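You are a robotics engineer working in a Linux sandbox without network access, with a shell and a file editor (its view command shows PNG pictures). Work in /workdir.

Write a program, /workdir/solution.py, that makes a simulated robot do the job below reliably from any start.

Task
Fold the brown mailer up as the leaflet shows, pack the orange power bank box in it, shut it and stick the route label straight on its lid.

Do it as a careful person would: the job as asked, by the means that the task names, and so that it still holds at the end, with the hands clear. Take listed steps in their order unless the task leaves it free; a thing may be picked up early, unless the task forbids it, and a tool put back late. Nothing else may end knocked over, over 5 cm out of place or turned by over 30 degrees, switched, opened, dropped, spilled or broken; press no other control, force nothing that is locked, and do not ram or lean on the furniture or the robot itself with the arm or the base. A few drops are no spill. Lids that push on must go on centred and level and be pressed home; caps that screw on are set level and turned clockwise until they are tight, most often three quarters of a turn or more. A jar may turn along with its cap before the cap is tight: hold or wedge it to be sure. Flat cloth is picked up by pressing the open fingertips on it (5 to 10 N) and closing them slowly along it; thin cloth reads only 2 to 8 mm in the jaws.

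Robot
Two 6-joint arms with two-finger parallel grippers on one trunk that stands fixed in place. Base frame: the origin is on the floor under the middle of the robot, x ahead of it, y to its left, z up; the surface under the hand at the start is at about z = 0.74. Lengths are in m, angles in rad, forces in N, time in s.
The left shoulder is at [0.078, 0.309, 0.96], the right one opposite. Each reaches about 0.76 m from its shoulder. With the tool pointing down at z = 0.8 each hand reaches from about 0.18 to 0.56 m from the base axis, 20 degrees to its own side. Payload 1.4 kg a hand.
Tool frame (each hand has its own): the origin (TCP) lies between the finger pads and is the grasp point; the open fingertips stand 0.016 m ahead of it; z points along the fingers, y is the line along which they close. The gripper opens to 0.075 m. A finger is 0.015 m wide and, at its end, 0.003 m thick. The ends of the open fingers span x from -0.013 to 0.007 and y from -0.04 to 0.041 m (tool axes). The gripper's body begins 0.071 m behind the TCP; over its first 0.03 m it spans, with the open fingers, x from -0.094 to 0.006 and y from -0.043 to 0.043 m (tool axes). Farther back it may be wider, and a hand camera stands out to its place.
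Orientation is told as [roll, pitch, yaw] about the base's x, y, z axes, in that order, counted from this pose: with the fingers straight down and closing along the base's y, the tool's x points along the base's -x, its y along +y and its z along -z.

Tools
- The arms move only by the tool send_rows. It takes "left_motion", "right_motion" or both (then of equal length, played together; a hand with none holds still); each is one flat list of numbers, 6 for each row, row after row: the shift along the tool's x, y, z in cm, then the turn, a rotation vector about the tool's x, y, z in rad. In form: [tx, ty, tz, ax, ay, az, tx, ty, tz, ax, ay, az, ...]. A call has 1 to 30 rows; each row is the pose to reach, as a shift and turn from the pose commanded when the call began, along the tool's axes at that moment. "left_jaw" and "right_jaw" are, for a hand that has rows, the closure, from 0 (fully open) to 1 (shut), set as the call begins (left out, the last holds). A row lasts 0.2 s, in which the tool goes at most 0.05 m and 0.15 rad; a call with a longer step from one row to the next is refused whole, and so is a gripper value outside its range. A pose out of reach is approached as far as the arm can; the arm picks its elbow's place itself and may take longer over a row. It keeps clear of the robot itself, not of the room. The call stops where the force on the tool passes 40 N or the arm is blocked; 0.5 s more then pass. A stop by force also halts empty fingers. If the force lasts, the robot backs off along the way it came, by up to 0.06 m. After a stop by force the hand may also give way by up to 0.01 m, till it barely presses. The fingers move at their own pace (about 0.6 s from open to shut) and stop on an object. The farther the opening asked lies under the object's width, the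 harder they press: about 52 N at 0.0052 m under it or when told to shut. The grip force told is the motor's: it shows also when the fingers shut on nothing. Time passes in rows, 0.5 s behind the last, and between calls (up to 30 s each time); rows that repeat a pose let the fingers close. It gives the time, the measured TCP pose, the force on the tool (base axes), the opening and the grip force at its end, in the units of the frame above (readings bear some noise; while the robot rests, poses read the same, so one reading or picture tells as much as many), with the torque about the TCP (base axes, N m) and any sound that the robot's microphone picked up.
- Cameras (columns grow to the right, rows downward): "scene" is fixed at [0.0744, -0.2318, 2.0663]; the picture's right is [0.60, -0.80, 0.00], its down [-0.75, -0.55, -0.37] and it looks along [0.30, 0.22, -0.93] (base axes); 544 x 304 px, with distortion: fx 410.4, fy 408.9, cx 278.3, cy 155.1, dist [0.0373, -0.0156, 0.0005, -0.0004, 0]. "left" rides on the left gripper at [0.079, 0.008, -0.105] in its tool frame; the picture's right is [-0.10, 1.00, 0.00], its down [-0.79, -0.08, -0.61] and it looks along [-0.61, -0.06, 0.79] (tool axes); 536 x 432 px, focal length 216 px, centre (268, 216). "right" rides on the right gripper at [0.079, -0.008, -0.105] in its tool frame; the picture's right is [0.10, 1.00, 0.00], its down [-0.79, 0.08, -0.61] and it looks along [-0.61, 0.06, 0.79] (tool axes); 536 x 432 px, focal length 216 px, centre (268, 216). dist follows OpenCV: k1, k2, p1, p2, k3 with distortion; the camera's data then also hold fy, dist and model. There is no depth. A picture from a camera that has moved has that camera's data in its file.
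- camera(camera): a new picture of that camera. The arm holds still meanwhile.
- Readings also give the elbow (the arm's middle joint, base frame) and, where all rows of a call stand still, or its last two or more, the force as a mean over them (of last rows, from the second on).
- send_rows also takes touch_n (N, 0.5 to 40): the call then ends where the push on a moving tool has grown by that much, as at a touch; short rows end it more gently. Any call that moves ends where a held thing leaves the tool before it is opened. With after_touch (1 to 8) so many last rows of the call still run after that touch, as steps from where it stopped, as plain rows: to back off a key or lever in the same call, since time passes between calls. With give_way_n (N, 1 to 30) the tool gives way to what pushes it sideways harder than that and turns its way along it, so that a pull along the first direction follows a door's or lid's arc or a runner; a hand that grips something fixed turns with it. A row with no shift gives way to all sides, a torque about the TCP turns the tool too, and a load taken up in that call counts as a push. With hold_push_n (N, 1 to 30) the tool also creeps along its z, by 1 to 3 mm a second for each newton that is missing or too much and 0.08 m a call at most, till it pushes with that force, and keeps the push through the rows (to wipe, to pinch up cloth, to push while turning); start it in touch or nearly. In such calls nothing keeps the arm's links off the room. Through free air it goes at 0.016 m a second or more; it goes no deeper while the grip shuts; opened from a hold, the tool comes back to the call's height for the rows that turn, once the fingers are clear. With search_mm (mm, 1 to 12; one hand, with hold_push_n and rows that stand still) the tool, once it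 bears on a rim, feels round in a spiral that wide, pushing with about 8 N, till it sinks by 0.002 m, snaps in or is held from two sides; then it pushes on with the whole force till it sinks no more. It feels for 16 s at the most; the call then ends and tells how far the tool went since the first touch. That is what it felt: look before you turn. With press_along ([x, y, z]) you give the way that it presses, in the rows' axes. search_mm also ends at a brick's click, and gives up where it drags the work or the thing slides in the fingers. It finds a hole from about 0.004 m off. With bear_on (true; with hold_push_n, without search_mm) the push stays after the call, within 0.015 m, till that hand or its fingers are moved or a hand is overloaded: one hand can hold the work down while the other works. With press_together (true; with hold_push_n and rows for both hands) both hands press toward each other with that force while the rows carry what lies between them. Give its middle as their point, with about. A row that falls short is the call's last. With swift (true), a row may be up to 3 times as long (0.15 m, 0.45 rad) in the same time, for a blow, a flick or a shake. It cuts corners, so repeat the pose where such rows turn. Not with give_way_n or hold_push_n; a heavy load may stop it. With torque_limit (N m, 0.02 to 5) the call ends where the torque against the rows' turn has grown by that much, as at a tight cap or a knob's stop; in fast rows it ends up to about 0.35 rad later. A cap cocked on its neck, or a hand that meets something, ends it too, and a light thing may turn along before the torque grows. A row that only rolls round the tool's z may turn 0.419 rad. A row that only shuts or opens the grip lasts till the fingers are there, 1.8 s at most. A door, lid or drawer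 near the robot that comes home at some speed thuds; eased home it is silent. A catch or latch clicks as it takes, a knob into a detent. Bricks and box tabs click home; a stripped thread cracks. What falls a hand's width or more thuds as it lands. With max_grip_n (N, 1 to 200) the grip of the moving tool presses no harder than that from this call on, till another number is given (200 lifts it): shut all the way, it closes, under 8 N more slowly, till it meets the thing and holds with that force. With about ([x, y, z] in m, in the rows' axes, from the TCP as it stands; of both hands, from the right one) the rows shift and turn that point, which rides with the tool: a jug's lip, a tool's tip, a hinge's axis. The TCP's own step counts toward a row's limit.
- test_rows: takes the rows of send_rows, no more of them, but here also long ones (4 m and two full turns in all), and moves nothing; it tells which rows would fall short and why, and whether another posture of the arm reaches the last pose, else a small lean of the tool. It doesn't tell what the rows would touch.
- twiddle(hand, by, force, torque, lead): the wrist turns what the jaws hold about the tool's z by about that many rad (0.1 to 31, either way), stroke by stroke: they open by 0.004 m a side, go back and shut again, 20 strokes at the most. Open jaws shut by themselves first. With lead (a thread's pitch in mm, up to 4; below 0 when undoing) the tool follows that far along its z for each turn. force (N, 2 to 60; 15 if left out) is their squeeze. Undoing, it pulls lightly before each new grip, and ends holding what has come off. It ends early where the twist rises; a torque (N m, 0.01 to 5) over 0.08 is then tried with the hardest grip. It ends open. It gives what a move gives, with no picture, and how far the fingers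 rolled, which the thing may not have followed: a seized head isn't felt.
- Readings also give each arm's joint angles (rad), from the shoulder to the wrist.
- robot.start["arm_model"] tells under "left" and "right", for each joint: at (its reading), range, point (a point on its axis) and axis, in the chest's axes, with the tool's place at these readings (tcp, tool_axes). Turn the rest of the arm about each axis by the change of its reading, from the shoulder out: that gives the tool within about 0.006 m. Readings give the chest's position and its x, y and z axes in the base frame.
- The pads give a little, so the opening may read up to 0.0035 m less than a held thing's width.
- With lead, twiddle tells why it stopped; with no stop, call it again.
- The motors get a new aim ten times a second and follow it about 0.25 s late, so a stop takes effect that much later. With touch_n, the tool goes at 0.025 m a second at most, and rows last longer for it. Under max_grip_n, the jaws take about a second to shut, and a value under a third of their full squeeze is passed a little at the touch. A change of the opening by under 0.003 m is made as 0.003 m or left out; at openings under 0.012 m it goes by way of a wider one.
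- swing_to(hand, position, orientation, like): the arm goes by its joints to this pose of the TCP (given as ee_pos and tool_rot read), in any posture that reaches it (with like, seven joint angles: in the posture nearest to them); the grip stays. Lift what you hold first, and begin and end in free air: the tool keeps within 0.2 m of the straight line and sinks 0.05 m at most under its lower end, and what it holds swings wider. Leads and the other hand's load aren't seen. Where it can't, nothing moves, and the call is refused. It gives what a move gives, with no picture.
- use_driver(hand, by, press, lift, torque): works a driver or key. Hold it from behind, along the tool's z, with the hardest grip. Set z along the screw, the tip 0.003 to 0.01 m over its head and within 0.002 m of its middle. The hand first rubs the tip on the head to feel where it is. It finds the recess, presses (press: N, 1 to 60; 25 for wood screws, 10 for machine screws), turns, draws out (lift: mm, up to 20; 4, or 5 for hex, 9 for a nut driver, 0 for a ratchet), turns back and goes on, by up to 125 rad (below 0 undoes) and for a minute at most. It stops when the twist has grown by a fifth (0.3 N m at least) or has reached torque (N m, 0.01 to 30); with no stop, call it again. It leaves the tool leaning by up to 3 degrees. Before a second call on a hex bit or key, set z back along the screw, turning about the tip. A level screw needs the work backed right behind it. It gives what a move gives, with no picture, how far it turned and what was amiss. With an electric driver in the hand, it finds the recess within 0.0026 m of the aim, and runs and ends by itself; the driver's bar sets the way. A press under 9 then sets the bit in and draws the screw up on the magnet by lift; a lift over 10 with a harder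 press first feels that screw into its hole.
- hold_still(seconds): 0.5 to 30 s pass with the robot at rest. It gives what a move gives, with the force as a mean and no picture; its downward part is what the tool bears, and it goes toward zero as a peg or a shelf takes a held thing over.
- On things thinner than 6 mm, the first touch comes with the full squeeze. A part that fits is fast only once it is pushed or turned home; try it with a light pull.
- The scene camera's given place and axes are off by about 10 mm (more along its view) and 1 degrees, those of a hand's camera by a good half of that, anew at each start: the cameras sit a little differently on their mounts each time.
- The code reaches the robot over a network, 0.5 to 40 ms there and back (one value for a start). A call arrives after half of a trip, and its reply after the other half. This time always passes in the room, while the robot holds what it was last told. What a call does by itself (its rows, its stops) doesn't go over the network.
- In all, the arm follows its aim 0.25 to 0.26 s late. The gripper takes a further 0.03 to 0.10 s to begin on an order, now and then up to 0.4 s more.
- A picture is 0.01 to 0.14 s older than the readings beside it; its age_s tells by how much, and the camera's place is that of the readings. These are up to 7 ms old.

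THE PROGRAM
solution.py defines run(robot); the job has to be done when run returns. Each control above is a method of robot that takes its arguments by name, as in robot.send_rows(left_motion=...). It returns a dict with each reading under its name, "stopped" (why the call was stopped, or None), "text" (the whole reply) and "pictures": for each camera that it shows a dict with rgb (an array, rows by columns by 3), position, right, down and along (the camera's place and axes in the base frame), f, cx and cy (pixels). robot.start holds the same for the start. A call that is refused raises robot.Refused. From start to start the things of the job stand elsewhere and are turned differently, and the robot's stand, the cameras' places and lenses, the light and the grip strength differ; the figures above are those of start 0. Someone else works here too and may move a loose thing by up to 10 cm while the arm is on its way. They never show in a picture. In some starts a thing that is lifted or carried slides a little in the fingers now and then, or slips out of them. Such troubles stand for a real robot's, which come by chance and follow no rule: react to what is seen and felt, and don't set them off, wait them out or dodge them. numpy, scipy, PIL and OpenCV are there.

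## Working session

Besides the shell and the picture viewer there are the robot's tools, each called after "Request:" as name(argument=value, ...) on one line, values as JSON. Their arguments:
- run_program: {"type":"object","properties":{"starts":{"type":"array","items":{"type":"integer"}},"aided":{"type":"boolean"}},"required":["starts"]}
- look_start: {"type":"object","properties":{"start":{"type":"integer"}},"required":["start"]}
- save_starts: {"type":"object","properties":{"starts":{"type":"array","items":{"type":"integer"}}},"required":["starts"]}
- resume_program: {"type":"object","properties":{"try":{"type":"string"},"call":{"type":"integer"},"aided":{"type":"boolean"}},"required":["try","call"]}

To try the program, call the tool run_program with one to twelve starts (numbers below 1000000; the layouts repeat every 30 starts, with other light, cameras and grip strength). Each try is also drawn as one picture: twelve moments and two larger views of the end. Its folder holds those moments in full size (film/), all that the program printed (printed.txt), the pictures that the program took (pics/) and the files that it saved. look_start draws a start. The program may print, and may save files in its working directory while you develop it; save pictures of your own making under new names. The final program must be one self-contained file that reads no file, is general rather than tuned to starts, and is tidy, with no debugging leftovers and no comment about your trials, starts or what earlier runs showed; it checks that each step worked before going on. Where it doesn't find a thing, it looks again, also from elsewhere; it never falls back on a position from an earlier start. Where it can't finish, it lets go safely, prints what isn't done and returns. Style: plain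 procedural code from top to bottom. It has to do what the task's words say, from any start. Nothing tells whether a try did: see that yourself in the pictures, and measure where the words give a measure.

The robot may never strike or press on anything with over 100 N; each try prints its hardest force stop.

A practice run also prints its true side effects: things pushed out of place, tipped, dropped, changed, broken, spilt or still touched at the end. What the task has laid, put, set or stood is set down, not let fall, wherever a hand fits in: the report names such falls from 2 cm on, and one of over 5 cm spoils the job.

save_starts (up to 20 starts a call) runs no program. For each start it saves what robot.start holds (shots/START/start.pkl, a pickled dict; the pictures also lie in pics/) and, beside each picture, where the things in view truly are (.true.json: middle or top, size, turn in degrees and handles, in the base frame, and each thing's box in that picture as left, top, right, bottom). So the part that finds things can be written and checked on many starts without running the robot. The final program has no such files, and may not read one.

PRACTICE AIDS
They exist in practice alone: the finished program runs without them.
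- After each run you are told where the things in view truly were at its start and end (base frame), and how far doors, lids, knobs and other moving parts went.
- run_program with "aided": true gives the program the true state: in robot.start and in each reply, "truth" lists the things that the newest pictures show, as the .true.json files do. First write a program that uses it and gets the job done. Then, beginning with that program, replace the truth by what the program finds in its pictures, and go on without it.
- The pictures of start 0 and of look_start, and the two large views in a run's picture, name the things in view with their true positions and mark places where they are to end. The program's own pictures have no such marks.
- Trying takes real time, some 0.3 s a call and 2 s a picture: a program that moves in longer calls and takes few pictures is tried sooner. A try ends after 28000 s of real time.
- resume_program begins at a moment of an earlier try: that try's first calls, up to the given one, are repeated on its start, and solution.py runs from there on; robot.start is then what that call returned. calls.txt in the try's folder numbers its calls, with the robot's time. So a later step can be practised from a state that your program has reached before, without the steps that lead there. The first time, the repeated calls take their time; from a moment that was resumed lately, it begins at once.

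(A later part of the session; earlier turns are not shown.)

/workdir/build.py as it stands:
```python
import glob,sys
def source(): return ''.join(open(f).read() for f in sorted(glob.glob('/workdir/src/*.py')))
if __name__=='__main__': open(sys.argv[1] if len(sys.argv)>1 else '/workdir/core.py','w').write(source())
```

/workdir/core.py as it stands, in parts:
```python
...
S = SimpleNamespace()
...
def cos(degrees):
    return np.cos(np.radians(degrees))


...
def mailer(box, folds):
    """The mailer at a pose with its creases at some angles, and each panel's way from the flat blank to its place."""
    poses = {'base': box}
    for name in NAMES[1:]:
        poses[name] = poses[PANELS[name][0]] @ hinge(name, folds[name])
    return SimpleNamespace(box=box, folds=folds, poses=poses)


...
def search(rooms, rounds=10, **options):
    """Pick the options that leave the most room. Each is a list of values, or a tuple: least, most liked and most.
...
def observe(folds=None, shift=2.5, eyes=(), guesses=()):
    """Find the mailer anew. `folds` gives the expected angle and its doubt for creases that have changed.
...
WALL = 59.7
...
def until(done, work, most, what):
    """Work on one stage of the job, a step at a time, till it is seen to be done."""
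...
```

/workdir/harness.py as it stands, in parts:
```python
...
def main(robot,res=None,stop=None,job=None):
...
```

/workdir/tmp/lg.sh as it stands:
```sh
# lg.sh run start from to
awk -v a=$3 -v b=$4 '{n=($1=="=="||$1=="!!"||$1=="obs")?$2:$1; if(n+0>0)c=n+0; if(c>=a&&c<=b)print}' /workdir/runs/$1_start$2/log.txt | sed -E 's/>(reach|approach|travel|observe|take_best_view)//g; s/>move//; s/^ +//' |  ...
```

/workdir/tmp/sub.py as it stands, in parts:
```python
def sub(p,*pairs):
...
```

```bash
cd /workdir; cat > tmp/pinches.py <<'E'
import glob,re,sys
for d in sorted(glob.glob('/workdir/runs/1[0-9][0-9]_start*')+glob.glob('/workdir/runs/09[4-9]_start*')):
    if len(sys.argv)>1 and not any(a in d for a in sys.argv[1:]): continue
    try: L=open(d+'/log.txt').read().split('\n')
    except: continue
    out=[];cur=None;fr=0;mx=0;sq=0;hand=''
    for l in L:
        if l.startswith(('==','end')):
            if cur=='pinch_front': out.append('%s%d>%d'%(hand,mx,fr))
            if cur=='carry_by_front' and sq: out.append('G%s%d'%(hand,sq))
            cur=l.split()[2] if l.startswith('==') else None; mx=sq=0
            if cur in('fold_front','raise_back'): break
            continue
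        r=re.search(r' fr=(-?\d+)',l)
        if r: fr=int(r[1]); mx=max(mx,fr)
        r=re.search(r'(?:land|pinch_front|gather\S*) ([lr])\(.*?g\d+/(\d+)',l)
        if r:
            if 'land' in l: hand=r[1]
            if 'gather>set_jaws' in l: sq=max(sq,int(r[2]))
        if l.startswith('!!'): out.append('!'+l.split('wrong:')[-1][:14].strip().replace(' ','_'))
    if out: print(d.split('/')[-1],' '.join(out))
E
python tmp/pinches.py; python - <<'E'
import glob,re
for d in sorted(glob.glob('/workdir/runs/119_*')+glob.glob('/workdir/runs/111_*')):
    L=[l.split() for l in open(d+'/calls.txt')]
    s=''.join({'send_rows':'m','swing_to':'S','camera':'c','hold_still':'w'}.get(l[-1],'?') for l in L)
    print(d[-12:],len(re.findall(r'cm{4,7}wmmc',s[:400])))
E
```

```text
097_start21 7>7 41>19 51>26 Gl2 Gl1
097_start38 36>16 50>25 Gl5
097_start39 36>16 49>25 !stopped_in_ro l53>28 Gl16
097_start45 !stopped_in_ro !stopped_in_ro !stopped_in_ro 0>0 0>0 !stopped_in_ro !stopped_in_ro 0>0 34>15 40>18 49>25 Gl18
097_start5 36>16 50>25 Gr8
097_start50 6>6 40>18 51>25 Gl3 Gl1
098_start60 36>16 51>26 Gl8
098_start63 15>11 !stopped_in_ro 0>11 46>23 56>29 Gl1
098_start68 !the_power_ban 14>11 43>20 52>27 Gl8
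098_start71 8>8 42>20 53>27 Gl6
098_start74 36>16 49>25 Gl5
098_start83 36>16 !stopped_in_ro 0>16 51>26 !the_arm_fell l54>28 !stopped_in_ro l52>28 Gl4
099_start121 10>10 44>22 54>28 Gl7
099_start123 36>16 48>24 Gl10
099_start124 7>7 0>7 9>9 37>14 44>21 53>27 Gr3
099_start126 0>0 4>4 10>10 38>14 42>20 50>26 Gr4
099_start128 !the_left_hand 10>10 44>21 53>27 Gl7
099_start133 9>9 42>20 51>26 Gl6
099_start136 36>16 !stopped_in_ro 0>16 !the_right_han 49>25 !the_left_hand Gl23 Gl6
099_start137 36>15 50>25 56>30 51>30 58>31 58>31 57>31 55>31 57>31 55>31 57>31 57>31 !stopped_in_ro 0>31 57>31 57>31 56>31 56>31 59>32 60>32 60>32 !stopped_in_ro Gl6 Gr2
100_start138 7>7 34>12 !stopped_in_ro 11>11 9>8 40>18 !stopped_in_ro 20>20 13>8 12>12 38>14 41>19 48>24 Gr8
100_start139 4>4 15>11 44>21 53>27 Gl8
100_start144 11>11 41>18 50>25 !stopped_in_ro l56>30 Gl2
100_start145 35>15 47>23 56>29 Gl6 !stopped_in_ro
100_start146 !stopped_in_ro 0>0 35>16 49>25 Gr13
100_start147 !the_blank_was !the_blank_was !the_blank_was !!!_243_Not_don
100_start148 8>8 44>21 53>27 Gl7
100_start149 35>16 48>24 56>29 Gr2
105_start103 !the_left_hand !the_power_ban !the_power_ban !the_power_ban !the_power_ban !!!_242_Not_don
105_start108 34>15 42>20 53>27 Gr7
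105_start138 7>7 10>10 42>20 51>26 Gr5
105_start145 35>16 46>23 47>24 !stopped_in_ro Gl6 l0>24 Gl9 Gl2
105_start147 !the_blank_was !the_blank_was !the_blank_was !!!_230_Not_don
105_start163 7>7 41>19 51>26 Gl4
105_start186 35>16 48>24 Gr9
105_start500009 35>16 50>25 !stopped_in_ro Gr7 r52>27 Gr4
106_start101 36>16 53>27 !stopped_in_ro Gl5 l55>29 Gl4
106_start103 36>16 48>24 50>26 Gl8
106_start147 34>15 47>23 51>26 Gr8
106_start155 0>0 4>4 5>5 0>5 7>7 0>7 10>10 13>13 0>13 40>18 33>18 55>27 Gr9
106_start170 36>16 48>24 Gl11
106_start182 0>0 28>11 43>20 51>26 Gl2
106_start500010 36>16 49>24 Gl5
106_start90017 8>8 42>19 43>20 44>21 47>23 49>25 44>25 Gl4
112_start211 34>15 47>23 48>24 45>25 47>24 Gl3
112_start233 10>10 47>24 56>29 !stopped_in_ro Gl8 !the_arm_fell !the_arm_fell !the_arm_fell !the_arm_fell l49>30 !stopped_in_ro l52>30 Gl4
112_start255 3>3 6>6 38>17 48>24 !the_left_hand Gl15 Gl2
113_start233 !the_mailer_wa !the_mailer_wa !the_mailer_wa !the_left_hand !the_mailer_wa !the_mailer_wa !the_left_hand !the_left_hand !the_left_hand !the_left_hand !the_left_hand !the_left_hand !the_left_hand !the_left_hand !!!_1043_Not_do
115_start233 !the_mailer_do !the_mailer_do !!!_801_the_mai !the_mailer_do !!!_825_the_mai !!!_834_the_mai !the_mailer_do !!!_858_the_mai !!!_868_the_mai !!!_868_Not_don
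116_start233 !the_lid_and_i !the_lid_has_n !!!_799_Not_don
117_start233 !the_lid_has_n !!!_772_Not_don
121_start305 10>10 41>17 43>20 41>20 !stopped_in_ro 0>20 48>24 Gr20
111_start211 5
111_start222 7
111_start233 4
111_start244 5
111_start255 8
111_start266 5
111_start277 6
111_start288 5
119_start300 6
119_start302 5
119_start305 17
119_start308 5
119_start309 4
119_start311 6
119_start314 4
119_start319 7
119_start321 9
119_start328 6
```

```bash
cd /workdir; PYTHONPATH=tmp python - <<'E'
from sub import sub
sub('i_',
('''    """Raise the front wall a little off the table: the outer finger grips its edge and rolls it up about the inner."""
''','''    """Raise the front wall a little off the table: the outer finger grips its edge and rolls it up about the inner.

    A wall that leans already lies loosely between the fingers, so they close further when it has ceased to rise.
    """
'''),
('''    tilt, gap = np.clip(rest - 8, -2.3, 0), WALL + 6.3
''','''    slack = WALL * (1 - cos(min(rest, 24))) * np.interp(S.vain_pinches, (0, 1, 3), (0, 1, 1.8))
    tilt, gap = np.clip(rest - 8, -2.3, 0), WALL + 6.3 - slack
'''),
('''jaws={hand: WALL + 2.3}, max_grip_n=200)''','''jaws={hand: gap - 4}, max_grip_n=200)'''),
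('''    observe({'front': (rest + 8, 8)}, 3, [hand])
''','''    observe({'front': (rest + 8, 8)}, 3, [hand])
    S.vain_pinches += 14 < rest and S.mailer.folds['front'] < rest + 3.5
'''))
sub('n_',
('''    S.packed = S.label_taken = S.labelled = S.label_off = False
''','''    S.packed = S.label_taken = S.labelled = S.label_off = False
    S.vain_pinches = 0
'''))
E
python build.py; cat > solution.py <<'E'
import sys
sys.path.insert(0,'/workdir')
import harness, core
from core import *
def run(robot):
    def job():
        S.vain_pinches=1
        core.until(lambda: S.mailer.folds['front']>38, core.work_on_walls, 5, 'front')
    harness.main(robot,res=('121_start305',147),job=job)
E
```

```text
(no output)
```

Request:
resume_program(try="121_start305", call=147, aided=true)

```text
start 305: the program ran to its end; ended at 389 s after 87 calls; force stops 1, the hardest at 42 N; side effects: none; picture: runs/122_start305/film.png
truly, at the start (base frame, m): brown mailer middle [0.264, -0.049, 0.741], turned -88.0 degrees; orange power bank box middle [0.305, 0.244, 0.755], turned -157.0 degrees; brown mailer inside top [0.268, -0.049, 0.743], turned -88.0 degrees; route label middle [0.375, -0.413, 0.815], turned -69.0 degrees; brown mailer left back ear middle [0.34, 0.061, 0.741], turned to 0.0 degrees (shut 90.0, open 0.0); brown mailer left wall top middle [0.259, 0.102, 0.741], turned to -0.0 degrees (shut 90.0, open 0.0); brown mailer left outer wall middle [0.26, 0.069, 0.741], turned to -0.0 degrees (shut 90.0, open 0.0); brown mailer left inner wall middle [0.258, 0.134, 0.741], turned to -0.0 degrees (shut 90.0, open 0.0); brown mailer right back ear middle [0.347, -0.154, 0.741], turned to 0.0 degrees (shut 90.0, open 0.0); brown mailer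 right inner wall middle [0.27, -0.232, 0.741], turned to -0.0 degrees (shut 90.0, open 0.0); brown mailer right lid wing middle [0.428, -0.142, 0.741], turned to 0.0 degrees (shut 90.0, open 0.0); brown mailer right wall top middle [0.269, -0.2, 0.741], turned to -0.0 degrees (shut 90.0, open 0.0); label feeder middle [0.417, -0.396, 0.777], turned -69.0 degrees; brown mailer left lid wing middle [0.421, 0.054, 0.741], turned to 0.0 degrees (shut 90.0, open 0.0); brown mailer right outer wall middle [0.268, -0.167, 0.741], turned to -0.0 degrees (shut 90.0, open 0.0); brown mailer left front ear middle [0.181, 0.056, 0.741], turned to -0.0 degrees (shut 90.0, open 0.0)
truly, at the end (base frame, m): brown mailer middle [0.393, 0.077, 0.742], turned 0.0 degrees; orange power bank box middle [0.453, 0.545, 0.755], turned -156.0 degrees; brown mailer inside top [0.393, 0.081, 0.743], turned 0.0 degrees; route label middle [0.375, -0.413, 0.815], turned -69.0 degrees; brown mailer front wall middle [0.393, 0.007, 0.764], turned to 50.0 degrees (shut 90.0, open 0.0); brown mailer right front ear middle [0.5, 0.007, 0.763], turned to -0.0 degrees (shut 90.0, open 0.0); brown mailer left front ear middle [0.286, 0.008, 0.763], turned to 0.0 degrees (shut 90.0, open 0.0); brown mailer right outer wall middle [0.511, 0.076, 0.742], turned to 0.0 degrees (shut 90.0, open 0.0); brown mailer right wall top middle [0.544, 0.076, 0.742], turned to -0.1 degrees (shut 90.0, open 0.0); brown mailer left outer wall middle [0.275, 0.078, 0.742], turned to 0.4 degrees (shut 90.0, open 0.0); brown mailer back wall middle [0.394, 0.158, 0.742], turned to 0.0 degrees (shut 90.0, open 0.0); brown mailer right inner wall middle [0.576, 0.076, 0.742], turned to 0.0 degrees (shut 90.0, open 0.0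); brown mailer left wall top middle [0.243, 0.078, 0.742], turned to -0.0 degrees (shut 90.0, open 0.0); brown mailer right back ear middle [0.501, 0.156, 0.742], turned to 0.1 degrees (shut 90.0, open 0.0); brown mailer left back ear middle [0.287, 0.157, 0.742], turned to 1.3 degrees (shut 90.0, open 0.0); brown mailer left inner wall middle [0.211, 0.078, 0.742], turned to -0.0 degrees (shut 90.0, open 0.0)
truly, parts that move: brown mailer left back ear turns from 90 (shut) to 0 (open) degrees: 0 at the start, 0 to 1.4 on the way, 1.3 at the end; brown mailer left wall top turns from 90 (shut) to 0 (open) degrees: -0 at the start, -0 to -0 on the way, -0 at the end; brown mailer left outer wall turns from 90 (shut) to 0 (open) degrees: -0 at the start, -0 to 0.9 on the way, 0.4 at the end; brown mailer left inner wall turns from 90 (shut) to 0 (open) degrees: -0 at the start, -0 to -0 on the way, -0 at the end; brown mailer right back ear turns from 90 (shut) to 0 (open) degrees: 0 at the start, 0 to 0.1 on the way, 0.1 at the end; brown mailer right inner wall turns from 90 (shut) to 0 (open) degrees: -0 at the start, -0 to -0 on the way, 0 at the end; brown mailer right lid wing turns from 90 (shut) to 0 (open) degrees: 0 at the start, 0 to 0 on the way, 0 at the end; brown mailer right wall top turns from 90 (shut) to 0 (open) degrees: -0 at the start, -0.1 to -0 on the way, -0.1 at the end
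176 carry_by_front went wrong: stopped in row 1 (right hand): the force on the tool passed its limit at 42 N (the readings are from after the stop); the commanded pose is now the measured one
Done.
```

```bash
cd /workdir; bash tmp/lg.sh 122 305 147 290 150
```

```text
== 147 pinch_front at (336,-15,-53) t=252 cpu=1
plan 26 along=28 side=-1 lean=-1
148 pinch_front:1946>land r(27,-82,48)e(-0,0,-1)g75/0 fr=20 bank(453,545,755,-156,0) label(375,-413,815,-69,0)
obs 150 sr err(-1,0,-0) fr20/20
151 pinch_front:1946>land r(25,-86,10)e(-5,-2,-0)g75/0 
152 pinch_front:1946>land>settle r(25,-82,9)e(-1,1,-1)g75/0 
153 pinch_front:1946>land>settle r(26,-81,10)e(-0,0,-1)g75/0 
154 pinch_front:1946>land r(25,-84,3)e(-6,-2,-0)g75/0 L4:10 
155 pinch_front:1951 r(25,-77,4)e(-2,0,1)g60/8 F(-5,-3,22) L4:10 
156 pinch_front:1952 r(26,-71,19)e(-3,-1,-1)g59/0 L3:12 fr=54
157 pinch_front:1953>wait 
158 pinch_front:1955 r(27,-80,75)e(0,-1,3)g75/0 fr=28
159 pinch_front:1956 r(-7,-103,112)e(-0,-2,0)g75/0 
obs 161 sr err(-0,-1,-0) fr28/27
== 161 carry_by_front (390,60,0) at (336,-14,-53) t=275 cpu=3
162 carry_by_front:1872>gather>land r(27,-84,53)e(-1,-0,0)g75/0 
obs 164 sr err(-0,-0,-0) fr28/28
165 carry_by_front:1872>gather>land r(26,-86,10)e(-4,-2,-1)g75/0 
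166 carry_by_front:1872>gather>land>settle r(26,-82,9)e(-1,0,-1)g75/0 
167 carry_by_front:1872>gather>land>settle r(25,-85,9)e(-3,-1,-2)g75/0 
168 carry_by_front:1872>gather>land r(24,-84,4)e(-6,-0,1)g74/0 
169 carry_by_front:1872>gather r(26,-86,4)e(-10,-6,1)g74/0 
170 carry_by_front:1872>gather>set_jaws r(25,-79,3)e(-5,-3,0)g60/0 
171 carry_by_front:1872>gather r(25,-79,3)e(-6,-3,0)g60/0 
172 carry_by_front:1872>gather>set_jaws r(26,-77,3)e(-4,-2,-0)g56/8 
173 carry_by_front:1872>gather r(26,-77,4)e(-5,-3,1)g56/8 
174 carry_by_front:1872>gather>set_jaws r(27,-79,3)e(-4,-3,0)g50/12 fr=30 box(0,4,0)
175 carry_by_front:1872>gather r(27,-78,4)e(-7,-5,1)g50/12 
176 carry_by_front:1872>gather>set_jaws r(25,-77,7)e(-3,-1,4)g45/1 fr=37 box(1,4,0) stopped in row 1 (right hand): the force on the tool passed its li
!! 176 carry_by_front went wrong: stopped in row 1 (right hand): the force on the tool passed its limit at 42 N (the readings are from after the stop)
177 with_both_hands:1633>back_off l(-381,431,113)e(0,-2,-1)g62/0 
178 with_both_hands:1633>back_off>set_jaws l(-384,431,113)e(-1,1,-1)g75/0 
179 with_both_hands:1633>back_off r(27,-77,6)e(-1,0,1)g45/1 
180 with_both_hands:1633>back_off>set_jaws r(27,-77,6)e(-0,0,1)g65/0 fr=28
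181 with_both_hands:1633>back_off r(28,-74,61)e(1,-0,-1)g65/0 
182 take_stock:1662 l(-56,133,49)e(-1,-2,1)g75/0 
183 take_stock:1662>command_anew 
obs 186 slr err(-0,-0,-0) fr28/29
187 with_both_hands:1633>park l(-510,174,234)e(-0,0,-1)g75/0 
188 with_both_hands:1633>park r(309,-409,238)e(-6,-4,3)g65/0 
189 with_both_hands:1633>park>command_anew 
190 take_stock:1662 l(-35,110,75)e(-2,-2,3)g75/0 
obs 192 sl err(-0,-0,-0) fr28/28
== 192 pinch_front at (343,-11,-53) t=319 cpu=9
plan 25 along=-28 side=-1 lean=-3
193 pinch_front:1946>land l(-27,-84,53)e(-0,-2,-0)g75/0 
obs 195 sl err(0,0,-0) fr28/29
196 pinch_front:1946>land l(-29,-81,11)e(-1,1,0)g75/0 
197 pinch_front:1946>land>settle l(-28,-81,7)e(-0,-0,-3)g75/0 
198 pinch_front:1946>land>settle l(-28,-81,10)e(-0,-0,-0)g75/0 
199 pinch_front:1946>land l(-30,-80,5)e(-3,1,2)g75/0 F(1,-5,24) L3:14 
200 pinch_front:1951 l(-30,-73,2)e(-1,2,-1)g58/5 
201 pinch_front:1952 l(-28,-68,21)e(-0,0,1)g57/0 L3:12 fr=61
202 pinch_front:1953>wait 
203 pinch_front:1955 l(-25,-82,74)e(-0,-4,3)g75/0 fr=33
204 pinch_front:1956 l(-1,-49,84)e(2,-0,1)g75/0 
obs 206 sl err(-0,-0,-0) 
== 206 carry_by_front (390,60,0) at (344,-11,-53) t=344 cpu=10
207 carry_by_front:1872>gather>land>make_room>park l(-512,178,235)e(2,4,-0)g75/0 
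208 carry_by_front:1872>gather>land r(26,-86,55)e(-4,-1,-2)g75/0 
obs 210 sr err(-2,0,-0) 
211 carry_by_front:1872>gather>land r(25,-87,10)e(-5,-3,-1)g75/0 
212 carry_by_front:1872>gather>land>settle r(25,-80,10)e(-0,1,-0)g75/0 
213 carry_by_front:1872>gather>land>settle r(26,-81,10)e(-0,0,-1)g75/0 
214 carry_by_front:1872>gather>land r(24,-85,4)e(-6,-2,1)g75/0 
215 carry_by_front:1872>gather r(27,-86,4)e(-10,-8,1)g74/0 F(-9,-7,19) 
216 carry_by_front:1872>gather>set_jaws r(27,-79,3)e(-4,-4,0)g60/0 
217 carry_by_front:1872>gather r(27,-80,3)e(-5,-5,0)g60/0 
218 carry_by_front:1872>gather>set_jaws r(27,-76,3)e(-3,-3,0)g54/0 
219 carry_by_front:1872>gather r(27,-77,3)e(-4,-4,0)g54/0 
220 carry_by_front:1872>gather>set_jaws r(28,-76,3)e(-3,-4,-0)g50/7 
221 carry_by_front:1872>gather r(28,-76,3)e(-6,-6,0)g50/7 fr=35
222 carry_by_front:1872>gather>set_jaws r(28,-70,3)e(2,-1,0)g38/1 fr=50 box(1,4,0)
223 carry_by_front:1872>gather r(28,-71,3)e(-7,-7,0)g38/0 fr=52
224 carry_by_front:1872>gather>set_jaws r(28,-61,2)e(1,-2,-1)g18/0 fr=72
225 carry_by_front:1872>gather r(28,-60,7)e(3,-1,2)g18/1 fr=69 ba=2 box(0,7,0) tilt2
226 carry_by_front:1872>gather>grasp>set_jaws r(28,-52,9)e(5,1,5)g2/26 fr=84 box(-1,-6,0) tilt3
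227 carry_by_front:1872>gather>grasp>wait tilt4
228 carry_by_front:1874>carry r(26,-51,1)e(3,7,-3)g2/26 fr=87 ba=-0 box(-31,83,52)
229 carry_by_front:1876>wait 
230 carry_by_front:1877>set_jaws r(26,-83,3)e(2,-15,-1)g75/0 fr=50 box(-2,10,1)
231 carry_by_front:1880 r(27,-80,77)e(2,3,1)g75/0 
232 carry_by_front:1883 r(19,-115,87)e(3,3,-1)g75/0 
obs 234 sr err(0,-1,-1) 
end 234 t=389 cpu=13
```

```bash
cd /workdir && awk 'length>124' src/*.py; python build.py solution.py && wc -l solution.py && diff tmp/solution_119.py solution.py; python -c "import ast;ast.parse(open('solution.py').read())"
```

```text
3065 solution.py
1938c1938,1941
<     """Raise the front wall a little off the table: the outer finger grips its edge and rolls it up about the inner."""
---
>     """Raise the front wall a little off the table: the outer finger grips its edge and rolls it up about the inner.
> 
>     A wall that leans already lies loosely between the fingers, so they close further when it has ceased to rise.
>     """
1941c1944,1945
<     tilt, gap = np.clip(rest - 8, -2.3, 0), WALL + 6.3
---
>     slack = WALL * (1 - cos(min(rest, 24))) * np.interp(S.vain_pinches, (0, 1, 3), (0, 1, 1.8))
>     tilt, gap = np.clip(rest - 8, -2.3, 0), WALL + 6.3 - slack
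1947c1951
<     move({hand: [pinching(0, toward_outer=0.2 * (tilt < 0))] * 2}, jaws={hand: WALL + 2.3}, max_grip_n=200)
---
>     move({hand: [pinching(0, toward_outer=0.2 * (tilt < 0))] * 2}, jaws={hand: gap - 4}, max_grip_n=200)
1952a1957
>     S.vain_pinches += 14 < rest and S.mailer.folds['front'] < rest + 3.5
3049a3055
>     S.vain_pinches = 0
```

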